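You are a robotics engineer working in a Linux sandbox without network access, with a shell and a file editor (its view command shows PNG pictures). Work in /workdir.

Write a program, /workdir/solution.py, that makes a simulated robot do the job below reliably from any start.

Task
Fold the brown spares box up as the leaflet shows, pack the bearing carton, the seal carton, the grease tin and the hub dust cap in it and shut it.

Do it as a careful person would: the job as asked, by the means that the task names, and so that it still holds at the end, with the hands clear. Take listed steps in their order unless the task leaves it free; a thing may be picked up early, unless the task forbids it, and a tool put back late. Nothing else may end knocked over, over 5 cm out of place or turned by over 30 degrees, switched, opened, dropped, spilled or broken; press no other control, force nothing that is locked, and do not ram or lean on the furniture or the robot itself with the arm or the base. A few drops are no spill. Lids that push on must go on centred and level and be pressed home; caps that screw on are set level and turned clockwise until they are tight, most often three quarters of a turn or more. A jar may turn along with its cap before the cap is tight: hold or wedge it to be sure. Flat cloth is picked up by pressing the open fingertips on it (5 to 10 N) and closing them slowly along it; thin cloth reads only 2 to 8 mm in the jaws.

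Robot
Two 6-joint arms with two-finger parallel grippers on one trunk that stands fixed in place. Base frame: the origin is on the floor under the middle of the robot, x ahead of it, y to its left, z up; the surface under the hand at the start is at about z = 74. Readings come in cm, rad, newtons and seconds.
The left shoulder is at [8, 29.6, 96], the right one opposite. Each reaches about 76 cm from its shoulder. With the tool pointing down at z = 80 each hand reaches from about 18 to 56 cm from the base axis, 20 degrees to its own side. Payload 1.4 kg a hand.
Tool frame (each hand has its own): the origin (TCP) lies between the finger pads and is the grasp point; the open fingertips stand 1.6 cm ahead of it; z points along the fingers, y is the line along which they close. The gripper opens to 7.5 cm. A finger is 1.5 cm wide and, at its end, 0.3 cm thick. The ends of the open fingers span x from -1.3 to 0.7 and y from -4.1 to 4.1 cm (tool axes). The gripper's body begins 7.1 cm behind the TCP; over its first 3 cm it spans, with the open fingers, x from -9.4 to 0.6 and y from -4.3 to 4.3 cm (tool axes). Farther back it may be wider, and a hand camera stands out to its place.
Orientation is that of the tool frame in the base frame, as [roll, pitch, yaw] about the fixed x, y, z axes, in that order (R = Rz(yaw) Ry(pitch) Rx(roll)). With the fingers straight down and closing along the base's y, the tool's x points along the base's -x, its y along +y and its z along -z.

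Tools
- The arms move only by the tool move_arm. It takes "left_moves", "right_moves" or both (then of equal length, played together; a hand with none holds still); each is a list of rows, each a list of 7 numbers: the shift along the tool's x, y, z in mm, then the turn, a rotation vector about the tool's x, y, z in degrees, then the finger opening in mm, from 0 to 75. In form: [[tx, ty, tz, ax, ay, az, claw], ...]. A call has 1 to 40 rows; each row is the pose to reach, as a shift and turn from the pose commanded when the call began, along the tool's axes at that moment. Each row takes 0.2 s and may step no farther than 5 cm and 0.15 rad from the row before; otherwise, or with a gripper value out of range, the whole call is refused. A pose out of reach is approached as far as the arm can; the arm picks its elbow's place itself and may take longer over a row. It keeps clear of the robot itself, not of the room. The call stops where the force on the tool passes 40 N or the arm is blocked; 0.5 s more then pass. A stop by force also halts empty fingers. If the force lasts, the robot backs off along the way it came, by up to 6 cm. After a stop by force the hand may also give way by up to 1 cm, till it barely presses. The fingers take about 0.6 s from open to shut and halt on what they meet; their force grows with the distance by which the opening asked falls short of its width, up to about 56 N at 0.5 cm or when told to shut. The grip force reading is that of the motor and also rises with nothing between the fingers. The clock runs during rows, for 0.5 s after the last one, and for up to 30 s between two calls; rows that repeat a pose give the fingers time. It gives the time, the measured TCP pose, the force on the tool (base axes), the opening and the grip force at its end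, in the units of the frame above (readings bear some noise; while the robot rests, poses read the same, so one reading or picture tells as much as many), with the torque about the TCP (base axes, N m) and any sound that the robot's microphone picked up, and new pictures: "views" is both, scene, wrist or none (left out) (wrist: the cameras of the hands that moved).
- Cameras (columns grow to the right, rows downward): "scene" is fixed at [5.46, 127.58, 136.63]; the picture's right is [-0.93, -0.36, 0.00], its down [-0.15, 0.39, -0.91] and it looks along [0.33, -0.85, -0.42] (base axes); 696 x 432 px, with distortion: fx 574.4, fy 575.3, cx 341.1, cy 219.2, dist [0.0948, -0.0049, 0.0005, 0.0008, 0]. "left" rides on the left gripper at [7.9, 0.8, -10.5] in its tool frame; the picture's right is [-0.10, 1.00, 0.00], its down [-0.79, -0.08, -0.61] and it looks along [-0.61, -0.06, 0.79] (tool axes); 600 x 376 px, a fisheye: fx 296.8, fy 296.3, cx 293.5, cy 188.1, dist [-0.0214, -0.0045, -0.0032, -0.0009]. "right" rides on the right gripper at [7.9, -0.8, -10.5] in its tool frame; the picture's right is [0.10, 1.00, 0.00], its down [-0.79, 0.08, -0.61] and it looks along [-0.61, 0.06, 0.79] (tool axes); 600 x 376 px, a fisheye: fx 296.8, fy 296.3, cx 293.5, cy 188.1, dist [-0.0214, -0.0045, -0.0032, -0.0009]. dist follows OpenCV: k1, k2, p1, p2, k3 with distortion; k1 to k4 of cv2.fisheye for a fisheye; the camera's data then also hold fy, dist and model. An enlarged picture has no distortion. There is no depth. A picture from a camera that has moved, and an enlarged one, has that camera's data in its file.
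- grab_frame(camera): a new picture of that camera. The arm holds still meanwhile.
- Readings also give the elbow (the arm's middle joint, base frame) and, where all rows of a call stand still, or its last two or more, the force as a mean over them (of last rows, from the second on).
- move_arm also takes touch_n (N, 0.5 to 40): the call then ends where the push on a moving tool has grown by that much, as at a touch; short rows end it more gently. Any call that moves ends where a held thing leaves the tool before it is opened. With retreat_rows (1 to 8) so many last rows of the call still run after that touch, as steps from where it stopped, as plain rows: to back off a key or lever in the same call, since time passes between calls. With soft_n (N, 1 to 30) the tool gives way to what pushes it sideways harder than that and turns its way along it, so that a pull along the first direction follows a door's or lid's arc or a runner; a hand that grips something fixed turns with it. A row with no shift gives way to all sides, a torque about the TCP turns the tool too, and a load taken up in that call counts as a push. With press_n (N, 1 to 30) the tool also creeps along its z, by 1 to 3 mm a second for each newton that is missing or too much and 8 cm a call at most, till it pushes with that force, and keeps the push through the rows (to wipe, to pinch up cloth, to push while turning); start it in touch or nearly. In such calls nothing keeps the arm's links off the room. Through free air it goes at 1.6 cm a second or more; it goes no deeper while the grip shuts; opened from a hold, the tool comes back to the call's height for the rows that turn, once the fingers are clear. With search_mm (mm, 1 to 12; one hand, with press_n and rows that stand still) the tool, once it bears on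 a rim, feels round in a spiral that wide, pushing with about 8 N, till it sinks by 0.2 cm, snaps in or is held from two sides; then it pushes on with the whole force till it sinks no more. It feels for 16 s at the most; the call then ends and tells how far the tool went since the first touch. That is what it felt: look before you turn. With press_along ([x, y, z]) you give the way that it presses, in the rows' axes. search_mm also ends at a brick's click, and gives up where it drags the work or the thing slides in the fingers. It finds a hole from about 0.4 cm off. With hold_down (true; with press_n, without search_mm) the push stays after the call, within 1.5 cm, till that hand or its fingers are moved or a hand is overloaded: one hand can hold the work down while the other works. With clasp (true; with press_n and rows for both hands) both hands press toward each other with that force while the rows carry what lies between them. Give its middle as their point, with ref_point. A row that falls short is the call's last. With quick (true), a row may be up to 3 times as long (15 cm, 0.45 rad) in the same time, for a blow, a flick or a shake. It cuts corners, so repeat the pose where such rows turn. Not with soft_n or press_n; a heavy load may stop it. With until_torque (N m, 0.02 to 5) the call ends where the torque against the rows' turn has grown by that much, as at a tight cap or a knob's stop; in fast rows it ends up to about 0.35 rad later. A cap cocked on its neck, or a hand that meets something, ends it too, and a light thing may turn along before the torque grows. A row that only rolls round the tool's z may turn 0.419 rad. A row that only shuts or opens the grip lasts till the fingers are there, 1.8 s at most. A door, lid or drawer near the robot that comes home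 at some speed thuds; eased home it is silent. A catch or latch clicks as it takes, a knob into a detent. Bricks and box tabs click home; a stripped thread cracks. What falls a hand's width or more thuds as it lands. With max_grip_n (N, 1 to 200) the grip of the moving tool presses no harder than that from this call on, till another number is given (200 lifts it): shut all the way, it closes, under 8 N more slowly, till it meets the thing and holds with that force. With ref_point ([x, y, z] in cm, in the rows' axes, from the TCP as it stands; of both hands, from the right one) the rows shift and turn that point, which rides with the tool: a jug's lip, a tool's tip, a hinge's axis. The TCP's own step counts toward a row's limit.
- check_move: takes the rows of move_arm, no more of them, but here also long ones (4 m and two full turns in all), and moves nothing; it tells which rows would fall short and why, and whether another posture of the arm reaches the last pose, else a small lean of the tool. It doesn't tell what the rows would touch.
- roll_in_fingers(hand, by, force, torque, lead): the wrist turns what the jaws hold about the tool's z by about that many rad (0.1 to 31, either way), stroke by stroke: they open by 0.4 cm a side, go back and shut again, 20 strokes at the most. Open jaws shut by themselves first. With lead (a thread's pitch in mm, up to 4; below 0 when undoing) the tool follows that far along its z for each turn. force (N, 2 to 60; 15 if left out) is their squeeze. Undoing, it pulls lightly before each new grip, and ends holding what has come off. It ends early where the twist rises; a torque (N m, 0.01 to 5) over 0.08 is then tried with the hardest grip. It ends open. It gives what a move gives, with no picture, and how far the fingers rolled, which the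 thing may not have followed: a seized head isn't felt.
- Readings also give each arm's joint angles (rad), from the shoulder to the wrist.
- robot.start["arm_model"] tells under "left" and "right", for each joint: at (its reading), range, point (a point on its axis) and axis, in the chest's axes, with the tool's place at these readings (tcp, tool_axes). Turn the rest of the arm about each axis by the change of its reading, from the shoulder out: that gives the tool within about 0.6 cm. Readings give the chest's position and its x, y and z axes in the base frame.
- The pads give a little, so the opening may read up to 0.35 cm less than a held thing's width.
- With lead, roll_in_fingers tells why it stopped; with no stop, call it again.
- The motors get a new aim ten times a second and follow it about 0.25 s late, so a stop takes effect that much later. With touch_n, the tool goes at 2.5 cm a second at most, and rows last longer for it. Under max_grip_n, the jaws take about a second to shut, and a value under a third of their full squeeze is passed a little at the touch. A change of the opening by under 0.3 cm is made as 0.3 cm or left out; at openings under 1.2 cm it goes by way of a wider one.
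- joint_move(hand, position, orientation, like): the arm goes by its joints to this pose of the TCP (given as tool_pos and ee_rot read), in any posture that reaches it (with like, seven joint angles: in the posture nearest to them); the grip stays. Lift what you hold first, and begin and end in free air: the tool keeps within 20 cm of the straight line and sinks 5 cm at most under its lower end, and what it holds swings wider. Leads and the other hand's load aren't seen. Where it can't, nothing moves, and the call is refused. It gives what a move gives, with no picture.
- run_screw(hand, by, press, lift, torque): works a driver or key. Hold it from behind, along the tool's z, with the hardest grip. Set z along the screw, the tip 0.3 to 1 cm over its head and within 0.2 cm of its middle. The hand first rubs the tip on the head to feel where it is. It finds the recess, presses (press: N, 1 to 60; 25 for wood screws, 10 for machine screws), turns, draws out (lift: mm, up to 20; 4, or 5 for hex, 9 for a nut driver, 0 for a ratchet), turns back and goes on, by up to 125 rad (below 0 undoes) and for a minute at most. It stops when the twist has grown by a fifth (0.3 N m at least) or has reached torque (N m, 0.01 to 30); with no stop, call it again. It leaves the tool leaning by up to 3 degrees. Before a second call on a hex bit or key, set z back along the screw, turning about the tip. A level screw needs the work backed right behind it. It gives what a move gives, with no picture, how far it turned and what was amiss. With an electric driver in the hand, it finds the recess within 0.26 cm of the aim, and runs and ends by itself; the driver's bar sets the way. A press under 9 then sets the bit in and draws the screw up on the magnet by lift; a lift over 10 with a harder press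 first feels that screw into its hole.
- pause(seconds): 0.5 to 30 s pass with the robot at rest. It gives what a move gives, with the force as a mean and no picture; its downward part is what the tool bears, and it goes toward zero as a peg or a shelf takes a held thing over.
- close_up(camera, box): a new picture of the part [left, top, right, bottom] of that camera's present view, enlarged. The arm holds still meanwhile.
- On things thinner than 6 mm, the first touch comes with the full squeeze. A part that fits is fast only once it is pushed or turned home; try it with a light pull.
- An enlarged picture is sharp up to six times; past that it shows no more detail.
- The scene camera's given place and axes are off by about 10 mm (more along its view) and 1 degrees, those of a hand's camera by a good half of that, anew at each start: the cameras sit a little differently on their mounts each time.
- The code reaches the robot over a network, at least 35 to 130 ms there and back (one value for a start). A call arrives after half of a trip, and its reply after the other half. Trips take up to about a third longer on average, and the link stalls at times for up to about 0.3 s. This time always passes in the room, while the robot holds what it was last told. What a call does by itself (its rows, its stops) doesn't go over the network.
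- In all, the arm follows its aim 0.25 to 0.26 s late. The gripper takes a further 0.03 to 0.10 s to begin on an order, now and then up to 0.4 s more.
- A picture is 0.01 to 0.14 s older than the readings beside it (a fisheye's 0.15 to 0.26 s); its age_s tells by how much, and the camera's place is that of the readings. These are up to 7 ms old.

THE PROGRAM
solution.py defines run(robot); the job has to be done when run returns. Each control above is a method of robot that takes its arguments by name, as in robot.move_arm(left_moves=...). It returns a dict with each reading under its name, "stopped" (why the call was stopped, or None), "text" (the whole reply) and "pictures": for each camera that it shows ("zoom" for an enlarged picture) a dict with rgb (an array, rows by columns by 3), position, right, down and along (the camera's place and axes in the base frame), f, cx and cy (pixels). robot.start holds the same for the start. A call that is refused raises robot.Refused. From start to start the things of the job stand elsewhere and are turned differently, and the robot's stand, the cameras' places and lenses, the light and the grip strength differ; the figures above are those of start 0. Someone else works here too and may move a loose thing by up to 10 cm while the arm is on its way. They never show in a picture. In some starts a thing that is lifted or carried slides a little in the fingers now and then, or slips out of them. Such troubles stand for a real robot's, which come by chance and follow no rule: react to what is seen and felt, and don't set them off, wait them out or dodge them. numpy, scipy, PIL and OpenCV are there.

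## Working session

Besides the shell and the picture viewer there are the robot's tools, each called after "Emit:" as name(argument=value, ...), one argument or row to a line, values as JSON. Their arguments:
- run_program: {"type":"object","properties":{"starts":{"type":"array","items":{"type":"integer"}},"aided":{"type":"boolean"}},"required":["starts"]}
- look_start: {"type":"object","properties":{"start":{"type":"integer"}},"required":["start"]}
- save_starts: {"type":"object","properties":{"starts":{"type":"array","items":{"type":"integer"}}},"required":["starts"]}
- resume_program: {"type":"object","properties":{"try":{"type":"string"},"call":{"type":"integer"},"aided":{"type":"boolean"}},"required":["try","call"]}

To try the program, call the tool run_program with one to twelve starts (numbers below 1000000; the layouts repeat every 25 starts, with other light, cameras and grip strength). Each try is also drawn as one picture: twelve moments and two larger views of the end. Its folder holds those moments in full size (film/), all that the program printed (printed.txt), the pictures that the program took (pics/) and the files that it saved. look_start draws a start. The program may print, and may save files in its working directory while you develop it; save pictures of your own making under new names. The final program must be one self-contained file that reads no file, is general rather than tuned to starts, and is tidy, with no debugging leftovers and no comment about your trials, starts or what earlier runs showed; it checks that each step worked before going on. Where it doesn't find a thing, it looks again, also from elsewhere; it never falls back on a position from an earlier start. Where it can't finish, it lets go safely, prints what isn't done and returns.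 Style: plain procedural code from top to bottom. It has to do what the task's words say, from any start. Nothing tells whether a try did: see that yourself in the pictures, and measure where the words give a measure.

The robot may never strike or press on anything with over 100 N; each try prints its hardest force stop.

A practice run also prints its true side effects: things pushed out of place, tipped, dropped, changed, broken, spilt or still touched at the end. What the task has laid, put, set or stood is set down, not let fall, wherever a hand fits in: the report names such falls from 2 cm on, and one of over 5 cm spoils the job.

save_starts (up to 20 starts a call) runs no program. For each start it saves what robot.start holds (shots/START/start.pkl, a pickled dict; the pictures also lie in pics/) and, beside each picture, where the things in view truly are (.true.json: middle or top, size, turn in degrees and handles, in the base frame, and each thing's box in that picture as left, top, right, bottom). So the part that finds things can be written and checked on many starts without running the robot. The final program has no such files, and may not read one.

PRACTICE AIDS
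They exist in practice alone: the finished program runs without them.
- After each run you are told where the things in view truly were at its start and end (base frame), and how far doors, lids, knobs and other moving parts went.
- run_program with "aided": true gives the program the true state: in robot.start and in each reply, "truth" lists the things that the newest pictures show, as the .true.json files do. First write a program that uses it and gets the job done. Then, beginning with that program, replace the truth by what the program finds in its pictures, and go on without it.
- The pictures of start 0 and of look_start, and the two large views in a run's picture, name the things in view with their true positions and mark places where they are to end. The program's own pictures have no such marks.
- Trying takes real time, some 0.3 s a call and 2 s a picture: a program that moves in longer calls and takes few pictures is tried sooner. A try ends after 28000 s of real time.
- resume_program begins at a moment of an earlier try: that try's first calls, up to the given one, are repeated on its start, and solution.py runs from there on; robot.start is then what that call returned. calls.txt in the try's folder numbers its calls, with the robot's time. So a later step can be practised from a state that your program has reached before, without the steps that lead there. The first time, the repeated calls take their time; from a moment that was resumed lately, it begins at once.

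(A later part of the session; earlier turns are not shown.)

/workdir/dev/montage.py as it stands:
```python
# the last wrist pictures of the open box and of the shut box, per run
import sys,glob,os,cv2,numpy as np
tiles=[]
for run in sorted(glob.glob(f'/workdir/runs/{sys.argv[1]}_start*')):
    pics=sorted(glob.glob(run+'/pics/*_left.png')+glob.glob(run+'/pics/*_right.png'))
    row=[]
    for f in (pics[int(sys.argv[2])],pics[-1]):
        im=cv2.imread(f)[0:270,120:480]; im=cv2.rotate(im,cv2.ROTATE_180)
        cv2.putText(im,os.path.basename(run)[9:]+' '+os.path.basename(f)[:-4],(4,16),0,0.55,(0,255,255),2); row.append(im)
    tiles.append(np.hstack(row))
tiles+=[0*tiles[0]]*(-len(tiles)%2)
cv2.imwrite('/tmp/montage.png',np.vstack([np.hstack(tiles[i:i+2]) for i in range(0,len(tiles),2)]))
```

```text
truly, at the start (base frame, cm): brown spares box middle [43.2, 3.3, 74.1], turned -156.0 degrees; bearing carton middle [46.3, 28.2, 75.0], turned -147.0 degrees; brown spares box inside top [43.3, 3.1, 74.3], turned -156.0 degrees; seal carton middle [27.5, 27.8, 74.9], turned 154.0 degrees; grease tin middle [67.8, -38.0, 75.1], turned -42.0 degrees; hub dust cap middle [40.0, -37.7, 75.1], turned 105.0 degrees; brown spares box inner wall middle [35.9, 19.4, 74.1], turned to -0.0 degrees (shut 90.0, open 0.0); brown spares box wall top middle [37.2, 16.8, 74.1], turned to -0.0 degrees (shut 90.0, open 0.0); brown spares box front wall middle [38.4, 14.0, 74.1], turned to -0.0 degrees (shut 90.0, open 0.0); brown spares box right back ear middle [37.8, -12.1, 74.1], turned to 0.0 degrees (shut 90.0, open 0.0); brown spares box right lid wing middle [43.5, -22.4, 74.1], turned to 0.0 degrees (shut 90.0, open 0.0); brown spares box right front ear middle [28.1, 9.3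, 74.1], turned to -0.0 degrees (shut 90.0, open 0.0); brown spares box left front ear middle [48.7, 18.6, 74.1], turned to -0.0 degrees (shut 90.0, open 0.0); brown spares box right side middle [32.9, -1.4, 74.1], turned to 0.0 degrees (shut 90.0, open 0.0); brown spares box back wall middle [48.1, -7.5, 74.1], turned to -0.0 degrees (shut 90.0, open 0.0); brown spares box lid middle [52.8, -17.8, 74.1], turned to 0.0 degrees (shut 90.0, open 0.0)
truly, at the end (base frame, cm): brown spares box middle [39.7, 1.2, 74.1], turned -156.0 degrees; bearing carton middle [40.7, 6.2, 75.3], turned 114.0 degrees; brown spares box inside top [39.7, 1.1, 74.3], turned -156.0 degrees; brown spares box wall top middle [36.0, 9.3, 79.5], turned to 87.7 degrees (shut 90.0, open 0.0); brown spares box front wall middle [35.9, 9.6, 76.8], turned to 89.5 degrees (shut 90.0, open 0.0); brown spares box left front ear middle [41.3, 11.6, 76.8], turned to 89.6 degrees (shut 90.0, open 0.0); brown spares box inner wall middle [36.2, 9.0, 76.9], turned to 91.6 degrees (shut 90.0, open 0.0); brown spares box lid flap middle [36.4, 8.6, 77.3], turned to 87.3 degrees (shut 90.0, open 0.0); brown spares box right back ear middle [38.0, -9.2, 76.8], turned to 89.5 degrees (shut 90.0, open 0.0); brown spares box back wall middle [43.4, -7.2, 76.8], turned to 87.6 degrees (shut 90.0, open 0.0); brown spares box right lid wing middle [32.3, -2.4, 77.4], turned to 90.8 degrees (shut 90.0, open 0.0); brown spares box right side middle [31.7, -2.3, 76.8], turned to 89.3 degrees (shut 90.0, open 0.0); brown spares box lid middle [39.9, 0.6, 79.4], turned to 92.4 degrees (shut 90.0, open 0.0); brown spares box left lid wing middle [47.2, 4.2, 77.4], turned to 91.9 degrees (shut 90.0, open 0.0); brown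 spares box left side middle [47.6, 4.8, 76.8], turned to 89.9 degrees (shut 90.0, open 0.0)
truly, parts that move: brown spares box inner wall turns from 90 (shut) to 0 (open) degrees: -0 at the start, -0 to 131.4 on the way, 91.6 at the end; brown spares box wall top turns from 90 (shut) to 0 (open) degrees: -0 at the start, -2.3 to 89.9 on the way, 87.7 at the end; brown spares box front wall turns from 90 (shut) to 0 (open) degrees: -0 at the start, -0.4 to 90.6 on the way, 89.5 at the end; brown spares box right back ear turns from 90 (shut) to 0 (open) degrees: 0 at the start, -36.6 to 161.8 on the way, 89.5 at the end; brown spares box right lid wing turns from 90 (shut) to 0 (open) degrees: 0 at the start, 0 to 154.3 on the way, 90.8 at the end; brown spares box right front ear turns from 90 (shut) to 0 (open) degrees: -0 at the start, -36.2 to 152.2 on the way, 89.6 at the end; brown spares box left front ear turns from 90 (shut) to 0 (open) degrees: -0 at the start, -31.2 to 151.6 on the way, 89.6 at the end; brown spares box right side turns from 90 (shut) to 0 (open) degrees: 0 at the start, 0 to 150.3 on the way, 89.3 at the end
The box is folded, packed and shut.

start 10019: the program ran to its end; ended at 1400 s after 548 calls; force stops 0; side effects: none; picture: runs/091_start10019/film.png
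truly, at the start (base frame, cm): brown spares box middle [51.1, 7.1, 74.1], turned 153.0 degrees; bearing carton middle [72.3, 32.5, 75.0], turned -43.0 degrees; brown spares box inside top [51.0, 7.0, 74.3], turned 153.0 degrees; seal carton middle [30.5, 18.0, 74.9], turned -176.0 degrees; grease tin middle [49.1, -37.8, 75.1], turned -155.0 degrees; hub dust cap middle [55.9, -28.4, 75.1], turned 94.0 degrees; brown spares box right side middle [41.0, 12.2, 74.1], turned to 0.0 degrees (shut 90.0, open 0.0); brown spares box right front ear middle [46.3, 22.7, 74.1], turned to -0.0 degrees (shut 90.0, open 0.0); brown spares box right lid wing middle [31.4, -9.3, 74.1], turned to 0.0 degrees (shut 90.0, open 0.0); brown spares box right back ear middle [35.7, 1.7, 74.1], turned to 0.0 degrees (shut 90.0, open 0.0); brown spares box lid flap middle [35.9, -23.2, 74.1], turned to 0.0 degrees (shut 90.0, open 0.0); brown spares box lid middle [40.7, -13.6, 74.1], turned to 0.0 degrees (shut 90.0, open 0.0); brown spares box front wall middle [56.4, 17.7, 74.1], turned to -0.0 degrees (shut 90.0, open 0.0); brown spares box wall top middle [57.8, 20.4, 74.1], turned to -0.0 degrees (shut 90.0, open 0.0); brown spares box back wall middle [45.8, -3.5, 74.1], turned to -0.0 degrees (shut 90.0, open 0.0); brown spares box left lid wing middle [49.8, -18.5, 74.1], turned to 0.0 degrees (shut 90.0, open 0.0)
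truly, at the end (base frame, cm): brown spares box middle [38.7, 1.3, 74.1], turned -154.0 degrees; bearing carton middle [39.6, 6.4, 75.3], turned -64.0 degrees; brown spares box wall top middle [34.9, 9.3, 79.5], turned to 89.6 degrees (shut 90.0, open 0.0); brown spares box left front ear middle [40.0, 11.8, 76.8], turned to 89.6 degrees (shut 90.0, open 0.0); brown spares box front wall middle [34.7, 9.6, 76.8], turned to 89.5 degrees (shut 90.0, open 0.0); brown spares box right back ear middle [37.4, -9.2, 76.8], turned to 89.4 degrees (shut 90.0, open 0.0); brown spares box inner wall middle [35.0, 9.0, 76.8], turned to 90.1 degrees (shut 90.0, open 0.0); brown spares box lid flap middle [35.2, 8.6, 77.3], turned to 87.0 degrees (shut 90.0, open 0.0); brown spares box right front ear middle [29.7, 6.8, 76.8], turned to 89.6 degrees (shut 90.0, open 0.0); brown spares box back wall middle [42.7, -7.0, 76.8], turned to 87.7 degrees (shut 90.0, open 0.0); brown spares box right lid wing middle [31.5, -2.6, 77.4], turned to 91.1 degrees (shut 90.0, open 0.0); brown spares box right side middle [30.9, -2.5, 76.8], turned to 89.3 degrees (shut 90.0, open 0.0); brown spares box lid middle [39.0, 0.7, 79.5], turned to 92.3 degrees (shut 90.0, open 0.0); brown spares box left lid wing middle [46.2, 4.5, 77.4], turned to 91.3 degrees (shut 90.0, open 0.0); brown spares box left side middle [46.5, 5.1, 76.8], turned to 89.9 degrees (shut 90.0, open 0.0)
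truly, parts that move: brown spares box right side turns from 90 (shut) to 0 (open) degrees: 0 at the start, 0 to 149.3 on the way, 89.3 at the end; brown spares box right front ear turns from 90 (shut) to 0 (open) degrees: -0 at the start, -32.2 to 152.2 on the way, 89.6 at the end; brown spares box right lid wing turns from 90 (shut) to 0 (open) degrees: 0 at the start, 0 to 154.6 on the way, 91.1 at the end; brown spares box right back ear turns from 90 (shut) to 0 (open) degrees: 0 at the start, -32.6 to 162.1 on the way, 89.4 at the end; brown spares box lid flap turns from 90 (shut) to 0 (open) degrees: 0 at the start, -15.7 to 108.4 on the way, 87 at the end; brown spares box lid turns from 90 (shut) to 0 (open) degrees: 0 at the start, -0.2 to 92.3 on the way, 92.3 at the end; brown spares box front wall turns from 90 (shut) to 0 (open) degrees: -0 at the start, -0.4 to 90.6 on the way, 89.5 at the end; brown spares box wall top turns from 90 (shut) to 0 (open) degrees: -0 at the start, -2.1 to 90.9 on the way, 89.6 at the end
The box is folded, packed and shut.

start 10021: the program ran to its end; ended at 1355 s after 522 calls; force stops 0; side effects: none; picture: runs/091_start10021/film.png
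truly, at the start (base frame, cm): brown spares box middle [46.0, 12.7, 74.1], turned 158.0 degrees; bearing carton middle [55.0, 39.4, 75.0], turned 68.0 degrees; brown spares box inside top [45.9, 12.6, 74.3], turned 158.0 degrees; seal carton middle [64.6, 49.1, 74.9], turned -56.0 degrees; grease tin middle [56.0, -25.3, 75.1], turned -9.0 degrees; hub dust cap middle [45.0, -25.6, 75.1], turned 14.0 degrees; brown spares box lid middle [37.2, -8.7, 74.1], turned to 0.0 degrees (shut 90.0, open 0.0); brown spares box right lid wing middle [27.5, -5.1, 74.1], turned to 0.0 degrees (shut 90.0, open 0.0); brown spares box lid flap middle [33.1, -18.7, 74.1], turned to 0.0 degrees (shut 90.0, open 0.0); brown spares box back wall middle [41.5, 1.8, 74.1], turned to -0.0 degrees (shut 90.0, open 0.0); brown spares box right back ear middle [31.0, 6.1, 74.1], turned to 0.0 degrees (shut 90.0, open 0.0); brown spares box left lid wing middle [46.6, -12.9, 74.1], turned to 0.0 degrees (shut 90.0, open 0.0); brown spares box right side middle [35.5, 17.0, 74.1], turned to 0.0 degrees (shut 90.0, open 0.0); brown spares box left back ear middle [52.0, -2.4, 74.1], turned to 0.0 degrees (shut 90.0, open 0.0); brown spares box right front ear middle [40.0, 27.9, 74.1], turned to -0.0 degrees (shut 90.0, open 0.0); brown spares box front wall middle [50.5, 23.7, 74.1], turned to -0.0 degrees (shut 90.0, open 0.0)
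truly, at the end (base frame, cm): brown spares box middle [39.6, 3.1, 74.1], turned -158.0 degrees; bearing carton middle [41.1, 7.8, 75.3], turned 24.0 degrees; brown spares box inside top [39.7, 2.9, 74.3], turned -158.0 degrees; seal carton middle [34.5, 5.1, 75.2], turned -157.0 degrees; brown spares box wall top middle [36.3, 11.3, 79.5], turned to 88.1 degrees (shut 90.0, open 0.0); brown spares box front wall middle [36.2, 11.6, 76.8], turned to 89.5 degrees (shut 90.0, open 0.0); brown spares box left front ear middle [41.6, 13.4, 76.8], turned to 89.6 degrees (shut 90.0, open 0.0); brown spares box inner wall middle [36.5, 11.0, 76.9], turned to 91.4 degrees (shut 90.0, open 0.0); brown spares box lid flap middle [36.6, 10.5, 77.3], turned to 87.3 degrees (shut 90.0, open 0.0); brown spares box right front ear middle [31.0, 9.1, 76.8], turned to 89.6 degrees (shut 90.0, open 0.0); brown spares box right back ear middle [37.6, -7.3, 76.8], turned to 89.6 degrees (shut 90.0, open 0.0); brown spares box back wall middle [43.1, -5.5, 76.8], turned to 87.7 degrees (shut 90.0, open 0.0); brown spares box lid middle [39.9, 2.4, 79.5], turned to 92.2 degrees (shut 90.0, open 0.0); brown spares box left lid wing middle [47.3, 5.8, 77.4], turned to 91.0 degrees (shut 90.0, open 0.0); brown spares box left side middle [47.7, 6.3, 76.8], turned to 89.3 degrees (shut 90.0, open 0.0); brown spares box right lid wing middle [32.2, -0.3, 77.4], turned to 91.3 degrees (shut 90.0, open 0.0)
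truly, parts that move: brown spares box lid turns from 90 (shut) to 0 (open) degrees: 0 at the start, -0.4 to 92.2 on the way, 92.2 at the end; brown spares box right lid wing turns from 90 (shut) to 0 (open) degrees: 0 at the start, 0 to 155.2 on the way, 91.3 at the end; brown spares box lid flap turns from 90 (shut) to 0 (open) degrees: 0 at the start, -16.8 to 106.9 on the way, 87.3 at the end; brown spares box back wall turns from 90 (shut) to 0 (open) degrees: -0 at the start, -1.2 to 90.5 on the way, 87.7 at the end; brown spares box right back ear turns from 90 (shut) to 0 (open) degrees: 0 at the start, -31.3 to 160.9 on the way, 89.6 at the end; brown spares box left lid wing turns from 90 (shut) to 0 (open) degrees: 0 at the start, 0 to 154.6 on the way, 91 at the end; brown spares box right side turns from 90 (shut) to 0 (open) degrees: 0 at the start, 0 to 149 on the way, 89.3 at the end; brown spares box left back ear turns from 90 (shut) to 0 (open) degrees: 0 at the start, -45.7 to 158.3 on the way, 89.7 at the end
The box is folded, packed and shut.

start 10022: the program ran to its end; ended at 1530 s after 639 calls; force stops 2, the hardest at 40 N; side effects: none; picture: runs/091_start10022/film.png
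truly, at the start (base frame, cm): brown spares box middle [41.0, -0.3, 74.1], turned -143.0 degrees; bearing carton middle [69.1, 28.5, 75.0], turned -96.0 degrees; brown spares box inside top [41.1, -0.4, 74.3], turned -143.0 degrees; seal carton middle [59.9, 40.7, 74.9], turned -153.0 degrees; grease tin middle [64.7, -42.8, 75.1], turned 173.0 degrees; hub dust cap middle [39.7, -35.1, 75.1], turned -38.0 degrees; brown spares box right back ear middle [39.2, -16.5, 74.1], turned to 0.0 degrees (shut 90.0, open 0.0); brown spares box right side middle [32.0, -7.2, 74.1], turned to 0.0 degrees (shut 90.0, open 0.0); brown spares box back wall middle [48.2, -9.7, 74.1], turned to -0.0 degrees (shut 90.0, open 0.0); brown spares box right lid wing middle [47.1, -25.2, 74.1], turned to 0.0 degrees (shut 90.0, open 0.0); brown spares box lid middle [55.1, -18.6, 74.1], turned to 0.0 degrees (shut 90.0, open 0.0); brown spares box right front ear middle [24.9, 2.2, 74.1], turned to -0.0 degrees (shut 90.0, open 0.0); brown spares box left back ear middle [57.1, -2.7, 74.1], turned to 0.0 degrees (shut 90.0, open 0.0); brown spares box front wall middle [33.8, 9.1, 74.1], turned to -0.0 degrees (shut 90.0, open 0.0); brown spares box left side middle [50.0, 6.6, 74.1], turned to 0.0 degrees (shut 90.0, open 0.0); brown spares box left lid wing middle [63.4, -12.7, 74.1], turned to 0.0 degrees (shut 90.0, open 0.0)
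truly, at the end (base frame, cm): brown spares box middle [39.7, 2.4, 74.1], turned -157.0 degrees; brown spares box inside top [39.7, 2.2, 74.3], turned -157.0 degrees; brown spares box wall top middle [36.2, 10.5, 79.5], turned to 87.2 degrees (shut 90.0, open 0.0); brown spares box front wall middle [36.1, 10.8, 76.8], turned to 89.5 degrees (shut 90.0, open 0.0); brown spares box left front ear middle [41.5, 12.7, 76.8], turned to 89.6 degrees (shut 90.0, open 0.0); brown spares box inner wall middle [36.4, 10.2, 76.9], turned to 92.1 degrees (shut 90.0, open 0.0); brown spares box lid flap middle [36.5, 9.8, 77.3], turned to 87.3 degrees (shut 90.0, open 0.0); brown spares box right back ear middle [37.8, -8.0, 76.8], turned to 89.5 degrees (shut 90.0, open 0.0); brown spares box back wall middle [43.3, -6.2, 76.8], turned to 87.6 degrees (shut 90.0, open 0.0); brown spares box lid middle [39.9, 1.7, 79.5], turned to 92.2 degrees (shut 90.0, open 0.0); brown spares box right lid wing middle [32.3, -1.2, 77.4], turned to 91.2 degrees (shut 90.0, open 0.0); brown spares box right side middle [31.7, -1.0, 76.8], turned to 89.3 degrees (shut 90.0, open 0.0); brown spares box left lid wing middle [47.3, 5.2, 77.4], turned to 92.6 degrees (shut 90.0, open 0.0); brown spares box left side middle [47.6, 5.7, 76.8], turned to 89.7 degrees (shut 90.0, open 0.0)
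truly, parts that move: brown spares box right back ear turns from 90 (shut) to 0 (open) degrees: 0 at the start, -33.1 to 160.3 on the way, 89.5 at the end; brown spares box right side turns from 90 (shut) to 0 (open) degrees: 0 at the start, 0 to 149.4 on the way, 89.3 at the end; brown spares box back wall turns from 90 (shut) to 0 (open) degrees: -0 at the start, -1.3 to 90.5 on the way, 87.6 at the end; brown spares box right lid wing turns from 90 (shut) to 0 (open) degrees: 0 at the start, 0 to 155.6 on the way, 91.2 at the end; brown spares box lid turns from 90 (shut) to 0 (open) degrees: 0 at the start, -0.3 to 92.2 on the way, 92.2 at the end; brown spares box right front ear turns from 90 (shut) to 0 (open) degrees: -0 at the start, -32.6 to 152.6 on the way, 89.6 at the end; brown spares box left back ear turns from 90 (shut) to 0 (open) degrees: 0 at the start, -40.1 to 157 on the way, 89.5 at the end; brown spares box front wall turns from 90 (shut) to 0 (open) degrees: -0 at the start, -0.3 to 90.6 on the way, 89.5 at the end
Trying the grease tin again: the grease tin slipped out of the fingers.
Trying the near side wall again: a move was cut short: stopped in row 13 (right hand): the force on the tool passed its limit at 40 N (the readings are from after the stop); the commanded pose is now the measured one.
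Trying the near side wall again: a move was cut short: stopped in row 5 (right hand): the force on the tool passed its limit at 40 N (the readings are from after the stop); the commanded pose is now the measured one.
The box is folded, packed and shut.
```

```bash
cd /workdir && python3 dev/montage.py 091 -4; ls src; wc src/*
```

```text
a_arm.py
b_see.py
c_find.py
d_fold.py
e_run.py
  463  2650 20468 src/a_arm.py
  364  2457 19836 src/b_see.py
  284  1930 15163 src/c_find.py
  477  3347 24419 src/d_fold.py
  323  1635 13289 src/e_run.py
 1911 12019 93175 total
```

View /tmp/montage.png

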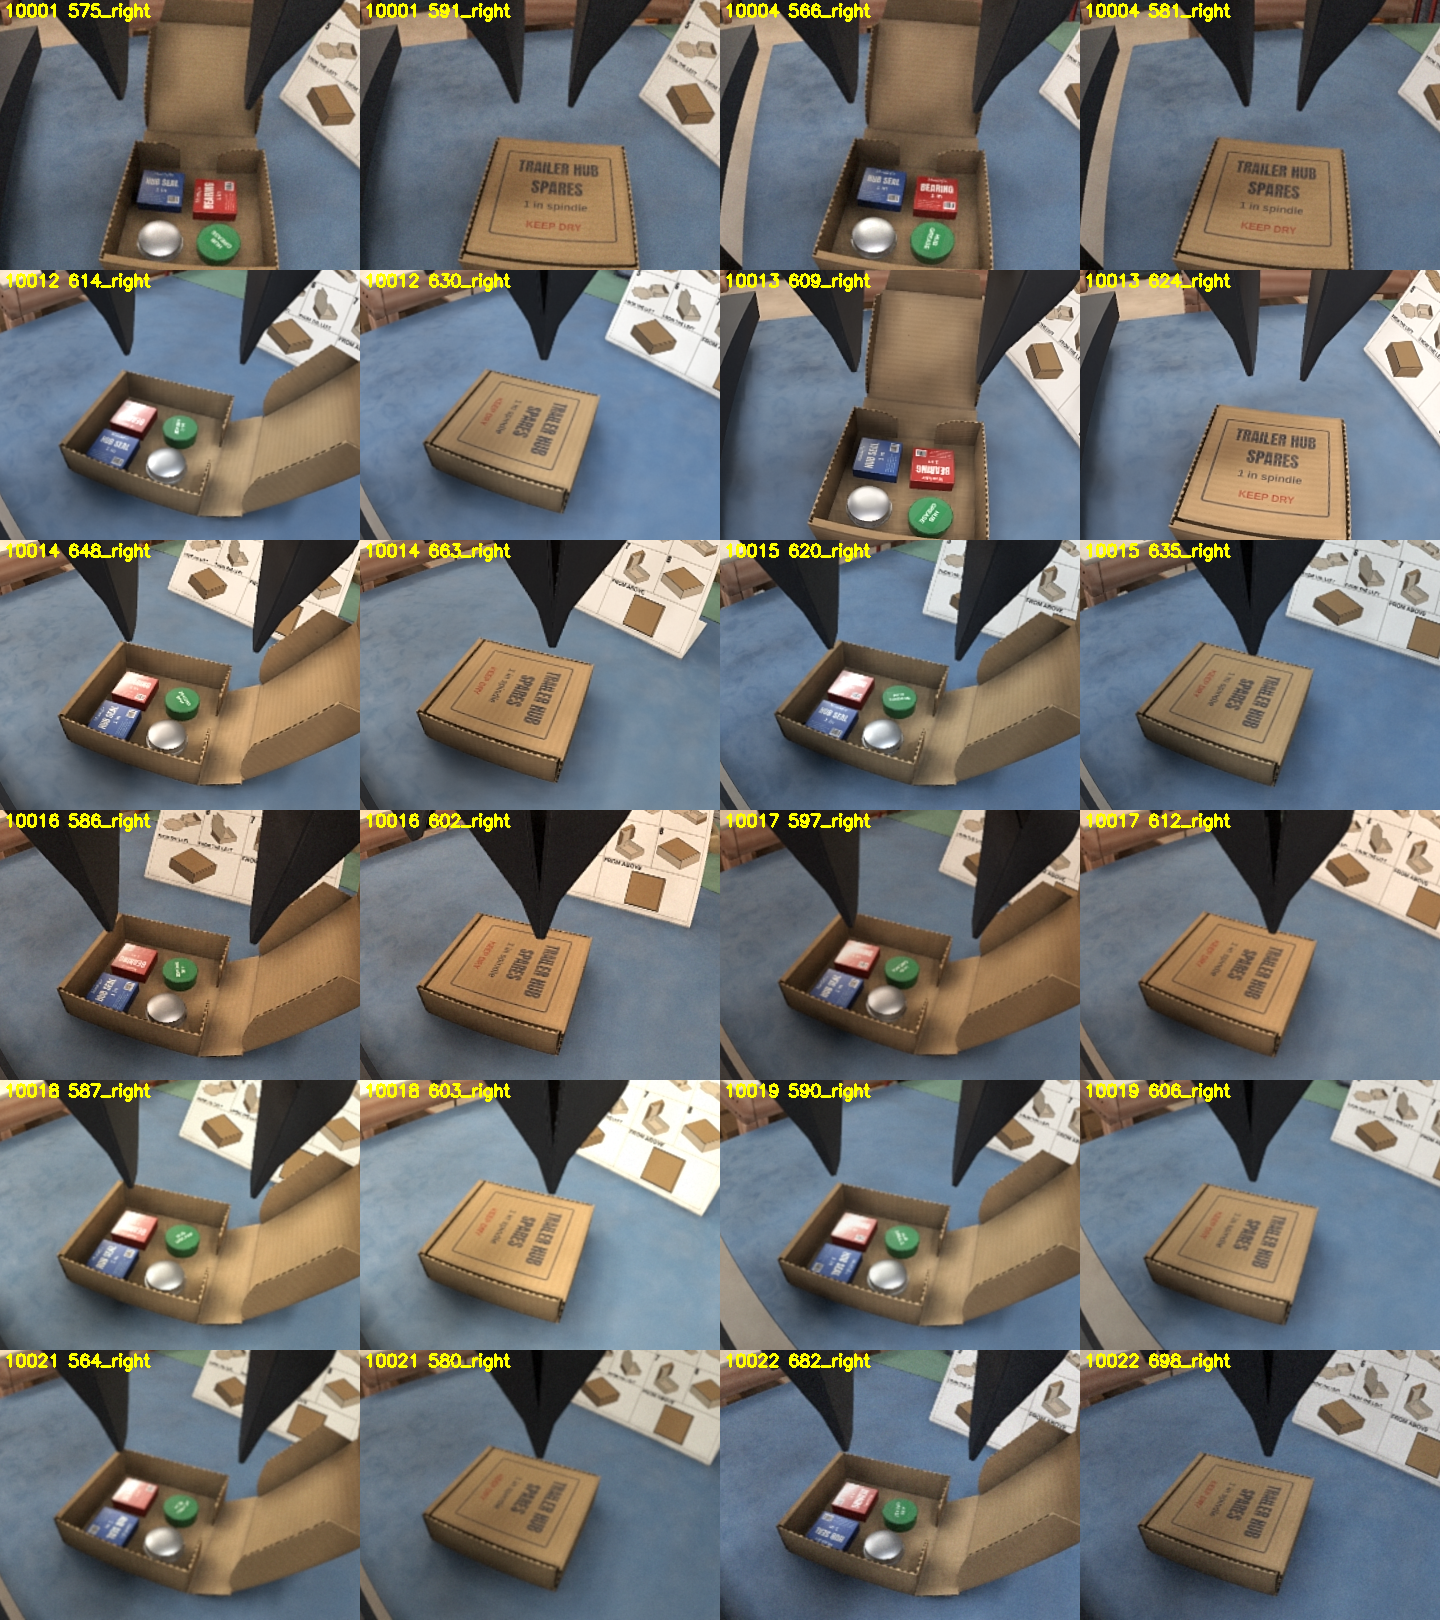

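```bash
cd /workdir; cp -r src dev/src_090; sed -n 1,260p src/d_fold.py
```

```text
# ---------------------------------------------------------------- hand poses in the box frame

def aim_at(at, along, camera, point=(0, 0, 1.6)):
    """Pose of a tool that points along a way, its camera to one side and its point at a place (all box frame)."""
    z = unit(along)
    x = unit(camera - np.dot(camera, z) * z)
    return box_frame() @ pose(at, np.column_stack([x, BOX["mirror"] * np.cross(z, x), z])) @ pose(-np.asarray(point, float))


def slant(toward, degrees):
    """A way that leans from straight down toward a level way."""
    return np.sin(np.radians(degrees)) * unit(toward) - np.cos(np.radians(degrees)) * Z


def astride(way, at, tilt, point=(0, 0, 1.6)):
    """Pose of jaws that close across a crease, the fingers tilted outward over it and leaning along it."""
    along = slant(way["out"], tilt) * np.cos(np.radians(way["lean"])) + way["toward"] * np.sin(np.radians(way["lean"]))
    return aim_at(at + way["shift"] * way["toward"], along, -way["toward"], point)


def inner_tip(way, width):
    """The middle of the rounded end of the finger that is on the floor panel's side, in the tool frame."""
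    side = -np.sign(astride(way, 0 * Z, 0)[:3, 1] @ from_box(way["out"]))
    return np.array([0.5 * np.sign(way["lean"]), side * (width / 2 + 0.16), 1.44])


def outer_tip(way, width):
    return inner_tip(way, width) * [1, -1, 1]


def on_panel(name, angle, inside):
    """The point so far inside the free edge of a panel that is folded by the angle."""
    panel, angles = PANELS[name], dict.fromkeys(PANELS, 0.0)
    angles[name] = angle
    return carry(panel_frames(angles)[name], panel["crease"] + (panel["length"] - inside) * panel["out"])


def box_dots(but=None):
    frames = panel_frames(BOX["angles"])
    return np.vstack([carry(box_frame() @ frames[name], panel["dots"]) for name, panel in PANELS.items() if name != but])


def room(hand, tool, dots):
    """How well a pose suits an arm: the least of its margins to joint ends, the robot's body, the table and the dots."""
    q = solve(hand, tool)
    balls = np.vstack([HAND_BALLS, (-8.4, 0, -5.2, 1.5)])
    link = about(Z, -SIDE[hand] * np.degrees(q[0])) @ about(Y, np.degrees(sum(q[1:4]))) @ Z
    centres = np.vstack([carry(tool, balls[:, :3]), carry(tool, [-4.4, 0, -16.63]) - 7.4 * link])
    radii = np.r_[balls[:, 3], 3.5]
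    body = from_body(centres) - radii
    things = cdist(centres, dots).min(1) - radii
    return min(25 * (slack(q) - 0.05), body.min() - 2, 5 * (np.min(centres[:, 2] - radii) - TABLE - 0.4), 4 * (things.min() - 0.4))


def best_way(name, spots, places, leans, press=0):
    """The hand, its side, lean and place along a crease that leave the most room at the spots (point, tilt) and can press."""
    out, best = PANELS[name]["out"], dict(margin=-99, score=-99)
    shifts = [box_frame(place) @ inverse(box_frame()) for place in places]
    dots = [carry(shift, box_dots(name)) for shift in shifts]
    aside = 4 if name.endswith("side") else 2 if name == "inner wall" else 3.5
    for hand, toward, lean, shift in product(HANDS, (np.cross(out, Z), np.cross(Z, out)), leans, (0, aside, -aside)):
        way = dict(hand=hand, out=out, toward=toward, lean=lean, shift=shift)
        q = joint_angles(hand, astride(way, *spots[-1]))
        cost, margin, elbow = 0.04 * abs(lean) + 0.1 * abs(shift) + 0.7 * give(hand, q, 1.6 * Z, -press * Z)[1], 6, BENT_ELBOW
        for (at, tilt), i in product(spots, range(len(places))):
            if margin - cost > best["score"]:
                tool = shifts[i] @ astride(way, at, tilt)
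                margin, elbow = min(margin, room(hand, tool, dots[i])), min(elbow, solve(hand, tool)[2])
        score = margin - cost - 14 * (BENT_ELBOW - elbow)
        if score > best["score"]:
            best = dict(way, margin=margin, score=score)
    show(name, best)  # dev
    return best


def come_over(way, tool, grip):
    """Send the other hand to its rest, bring this one to a pose over the box and see that the box is still there."""
    if way.get("margin", 0) < -3:
        raise Failed("the panel is out of reach")
    to_rest(OTHER[way["hand"]])
    swing(way["hand"], tool, grip, rest=2)
    check_box(way["hand"])


def expect_card(hand):
    if not 0.08 < opening(hand) < 0.9:
        raise Failed(f"the {hand} hand missed the card")


def hold_down(hand, at, force, along, camera, check=False):
    """Press the shut fingertips on a point of the box and leave them there."""
    tool = aim_at(np.asarray(at, float), along, camera)
    swing(hand, raised(tool, 8), 0, rest=2)
    if check:
        check_box(hand)
    go({hand: [raised(tool, 1)]})
    go({hand: [tool] + [(tool, 0, -share * force * Z) for share in (0.3, 0.6, 1)]}, speed=4)


def let_go(hand):
    tool = ARM[hand]["aim"]
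    go({hand: [(tool, 0, 0 * Z), raised(tool, 1), raised(backed(tool, 7), 1)]})


# ---------------------------------------------------------------- sliding the box to where the hands reach a step best

SIDES = ("near side", "far side")
# Where the box lies (x, y, turn) for each step, for a lid that lies to the right.
STATIONS = FOR_SIDES, FOR_FRONT, FOR_WINGS, FOR_LID = (42, -3, 134), (40, 5.2, 167), (30.3, 18, 226), (39, 2.5, 202)


def change_to(station):
    """The slide and turn that bring the box to a station."""
    x, y, yaw = station
    change = np.array([x, y, yaw] if BOX["mirror"] > 0 else [x, -y, 180 - yaw]) - BOX["place"]
    return np.r_[change[:2], wrap(change[2])]


def swept_ground():
    """Points on the table that the box passes over on its way through all the stations."""
    stops = [BOX["place"]] + [BOX["place"] + change_to(station) for station in STATIONS]
    flat = np.vstack([panel["dots"] for panel in PANELS.values()])
    return cKDTree(np.vstack([carry(box_frame(place), flat)[:, :2] for a, b in zip(stops, stops[1:]) for place in np.linspace(a, b, 8)]))


def is_at(station):
    """Whether the box lies at a station. When something was just out of reach, it has to lie there more exactly."""
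    change, share = change_to(station), 0.3 if STATE.pop("out of reach", False) else 1
    return np.linalg.norm(change[:2]) < 2 * share and abs(change[2]) < 4.5 * share


def slide_flat(change):
    """Press a fingertip on each end of the flat blank and slide it along the table."""
    spots = [[(0, -17.7), (11.4, -12), (-11.4, -12), (0, -11.8)], [(0, 34), (-10.4, 26), (10.4, 26), (0, 28), (0, 20)]]
    dots, paths = box_dots(), {}
    for share in (1, 0.7, 0.4):
        places, paths = [BOX["place"] + part * change for part in np.linspace(0, share, 7)], {}
        for hand, choices in zip(BOX["hands"], spots):
            for spot in choices:
                tips = [carry(box_frame(place), (*spot, 0.3)) for place in places]
                path = [hand_pose(hand, tip, np.clip(2.5 * (span(hand, tip) - 40), 0, 40)) for tip in tips]
                if hand not in paths and min(room(hand, tool, dots) for tool in path) > 1:
                    paths[hand] = path
                    print("  slide", hand, spot, share)  # dev
        if len(paths) == 2:
            break
    else:
        raise Failed("the flat box is out of reach")
    to_rest(HANDS[1])
    for hand, path in paths.items():
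        swing(hand, raised(path[0], 4), 0)
    go({hand: [raised(path[0], 1), path[0], (path[0], 0, -8 * Z)] for hand, path in paths.items()}, speed=4)
    for hand, path in paths.items():
        ways = np.gradient([tool[:3, 3] for tool in path], axis=0)
        paths[hand] = [(tool, 0, 3.5 * way / (np.linalg.norm(way) + 0.1) - 8 * Z) for tool, way in zip(path, ways)]
    go(paths, speed=6, rest=2)
    go({hand: [(path[-1][0], 0, 0 * Z), raised(path[-1][0], 5)] for hand, path in paths.items()})
    BOX["place"] = BOX["place"] + 0.85 * share * change


def slide_to(station, handles=SIDES):
    """Slide the box to a station: by a side wall, once one stands. In a locked box it is eased outward, out of the wing's way."""
    change, outward = change_to(station), 3 * (BOX["angles"]["front wall"] > 82)
    handles = [name for name in handles if BOX["angles"][name] > 55]
    if not handles:
        return slide_flat(change)
    places, ways = [BOX["place"] + share * change for share in np.linspace(0, 1, 9)], []
    for name in handles:
        at, tilt = on_panel(name, BOX["angles"][name], 2), min(BOX["angles"][name], 88) - 90 - outward
        ways.append(dict(best_way(name, [(at, tilt), (at + 5 * Z, tilt)], places[::4], (0, 15, -15, 30)), at=at, tilt=tilt))
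    way = max(ways, key=lambda way: way["score"])
    hand, tool = way["hand"], astride(way, way["at"], way["tilt"])
    come_over(way, raised(backed(tool, 3.5), 2), 35)
    go({hand: [backed(tool, 3.5), tool, (tool, 0)]}, speed=6, rest=2, max_grip_n=200)
    expect_card(hand)
    path = [box_frame(place) @ inverse(box_frame()) @ tool for place in places]
    BOX["place"] = places[-1]
    go({hand: [raised(tool, 0.15) for tool in path] + path[-1:]}, speed=9, rest=2)
    go({hand: [(path[-1], 30), backed(path[-1], 5)]})


# ---------------------------------------------------------------- folding a panel whose neighbour lies on the table

def pinch_up(name):
    """Press one fingertip on the neighbour, close the other on the panel's edge and tilt the hand, which lifts the edge.

    Tells whether the edge was felt between the fingers all the way up."""
    length, edge, start = PANELS[name]["length"], on_panel(name, 0, 0), on_panel(name, 0, 3.5)
    way = best_way(name, [(on_panel(name, 57, length / 2), 57), (start + 5 * Z, -5), (start, -5)], [BOX["place"]], (0, 8, -8, 14, 20), 26)
    hand, inward, width, shut = way["hand"], -from_box(way["out"]), length + 1.15, 10 * length - 7
    wide, firm, held_to = width + 0.8, 26 - 2 * min(ARM[hand]["stops"], 2), 0

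    def at(height, tilt, width, inside):
        return astride(way, edge - (inside + 0.16) * way["out"] + height * Z, tilt, inner_tip(way, width))

    come_over(way, at(5.5, -5, wide, width), 10 * wide)
    ARM[hand]["touch"] = inner_tip(way, 3)
    go({hand: [at(1.2, -5, wide, width)]})
    go({hand: [at(0.5, -4.5, wide, width)] + [(at(0.4, -3.5, wide, width), 10 * wide, -push * Z) for push in (6, 13, 19, firm - 3)]},
       speed=3, rest=1)
    go({hand: [(at(0.4, -3.5, width, width), shut)]}, speed=30, rest=5, max_grip_n=20)
    for tilt, press, push, rest in ((3, firm, 7, 0), (11, firm, 7, 0), (20, firm, 5, 3), (21, 18, 2, 3), (22, 13, 0, 3),
                                    (40, 20, 1, 0), (57, 14, 0, 1), (30, 12, 0, 0)):
        width = opening(hand)
        if tilt in (21, 22) and width < shut / 10 + 0.7:
            continue  # the fingertip has slid into the crease already
        ARM[hand]["touch"] = inner_tip(way, width)
        go({hand: [(at(0.3, tilt, width, width + 0.008 * min(tilt, 44)), shut, push * inward - press * Z)]}, speed=4, rest=rest)
        if tilt == 57: tell("pinched", hand)  # dev
        if STATE["reading"][hand + "_finger_force"] < 2.5 and opening(hand) < shut / 10 + 0.25:
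            break
        held_to = max(held_to, tilt)
    width = opening(hand)
    go({hand: [(at(0.3, tilt, width, width + 0.3), 10 * width + 2, -8 * Z), (at(0.3, tilt, width + 1.5, width + 0.3), 10 * width + 15),
               (at(0.4, tilt, width + 1.5, width + 0.3), 10 * width + 15, 0 * Z), at(4.5, 10, width + 1.5, width + 0.3)]}, speed=6)
    ARM[hand]["touch"] = 1.6 * Z
    return held_to == 57


def lift(name):
    """Tell whether a panel stands high enough to be taken by its faces, and pinch it up if not.

    A small angle is hard to see, so after one good pinch or two poor ones the panel gets the benefit of the doubt."""
    if BOX["angles"][name] > (7 if BOX["pinched"][name] >= 1 else 33):
        BOX["angles"][name] = max(BOX["angles"][name], 24)
        return True
    BOX["pinched"][name] += 1 if pinch_up(name) else 0.5
    return False


def face_grip(name, way, angle):
    """Pose that holds a panel by its faces at an angle; below 68 degrees the jaws scissor it."""
    tilt = max(angle - 90, -22)
    across = 2.0 * np.sin(np.radians(90 + tilt - angle))
    return astride(way, on_panel(name, angle, 2.0) + across / 2 * slant(way["out"], 90 + tilt), tilt)


def grip_and_bend(name, way, most):
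    """Take a lifted panel by its faces and bend it to the angle most."""
    hand, begin, press = way["hand"], BOX["angles"][name], -6 * Z
    tool, width = face_grip(name, way, begin), 20 * np.sin(np.radians(max(68 - begin, 0)))
    come_over(way, raised(backed(tool, 2.5), 3), width + 16)
    BOX["pinched"][name] = 0
    go({hand: [backed(tool, 2.5), tool]}, speed=5, rest=1)
    go({hand: [(tool, width + 3), (tool, 0, press / 2)]}, speed=4, rest=1, max_grip_n=20)
    go({hand: [(face_grip(name, way, angle), 0, press) for angle in np.linspace(begin, max(begin, 68), 7)[1:]]},
       speed=4, rest=2, max_grip_n=200)
    expect_card(hand)
    go({hand: [face_grip(name, way, angle) for angle in np.linspace(max(begin, 68), most, 10)[1:]]}, speed=7, rest=3)
    expect_card(hand)


def crease(name):
    """Bend a lifted panel right over and bear down on it, so that it springs back only to upright: a wing a little past it."""
    begin, (most, last, force) = BOX["angles"][name], (150, 93, 24) if name.endswith("side") else (154, 99, 18)
    first = (on_panel(name, begin, 1.2), max(begin - 90, -22))
    spots = [(on_panel(name, most, 2), most - 90), (first[0] + 4 * Z, first[1]), first, (on_panel(name, 105, 2), 15)]
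    way = best_way(name, spots, [BOX["place"]], (0, 15, -15, 30))
```

```bash
cd /workdir && for s in 10004 10013 10015 10022; do echo == $s; ls runs/091_start$s; grep -n -i -B3 -A1 "force" runs/091_start$s/calls.txt | cut -c1-260 | head -30; done; cat dev/L
```

```text
== 10004
calls.txt
film
film.png
pics
printed.txt
solution.py
== 10013
calls.txt
film
film.png
pics
printed.txt
solution.py
== 10015
calls.txt
film
film.png
pics
printed.txt
solution.py
== 10022
calls.txt
film
film.png
pics
printed.txt
solution.py
#!/usr/bin/env python3
# dev/L run first last : calls of a run
import sys,glob,pickle,numpy as np
sys.path.insert(0,'/workdir/dev')
from sol import *
d=pickle.load(open(glob.glob(f'/workdir/runs/{sys.argv[1]}*')[0]+'/log.pkl','rb'))
g=lambda v,n=1:' '.join(f'{x:.{n}f}' for x in v)
for e in d['log']:
    if int(sys.argv[2])<=e['n']<=int(sys.argv[3]) and 'time_s' in e['r'] and e['name']!='grab_frame':
        r=e['r']; F=inverse(on_table(*e['box']['place'])@np.diag([e['box']['mirror'],1,1,1])) if len(sys.argv)<5 else np.eye(4)
        for h in HANDS:
            m=e['args'].get(h+'_moves')
            if m or e['args'].get('hand')==h:
                T,A=F@e['tool'][h],F@e['aim'][h]
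                print(e['n'],f"t{r['time_s']:.0f}",h[0],len(m or []),'tip',g(carry(T,1.6*Z)),'aim',g(carry(A,1.6*Z)),'rot',g(np.degrees(turn_vector(T[:3,:3]@A[:3,:3].T)),0),'F',g(F[:3,:3]@r[h+'_wrist_force'],0),'o',r[h+'_opening'],'q',g(np.delete(r[h+'_joint angles'],2),2),(r['stopped'] or '')[:60])
```

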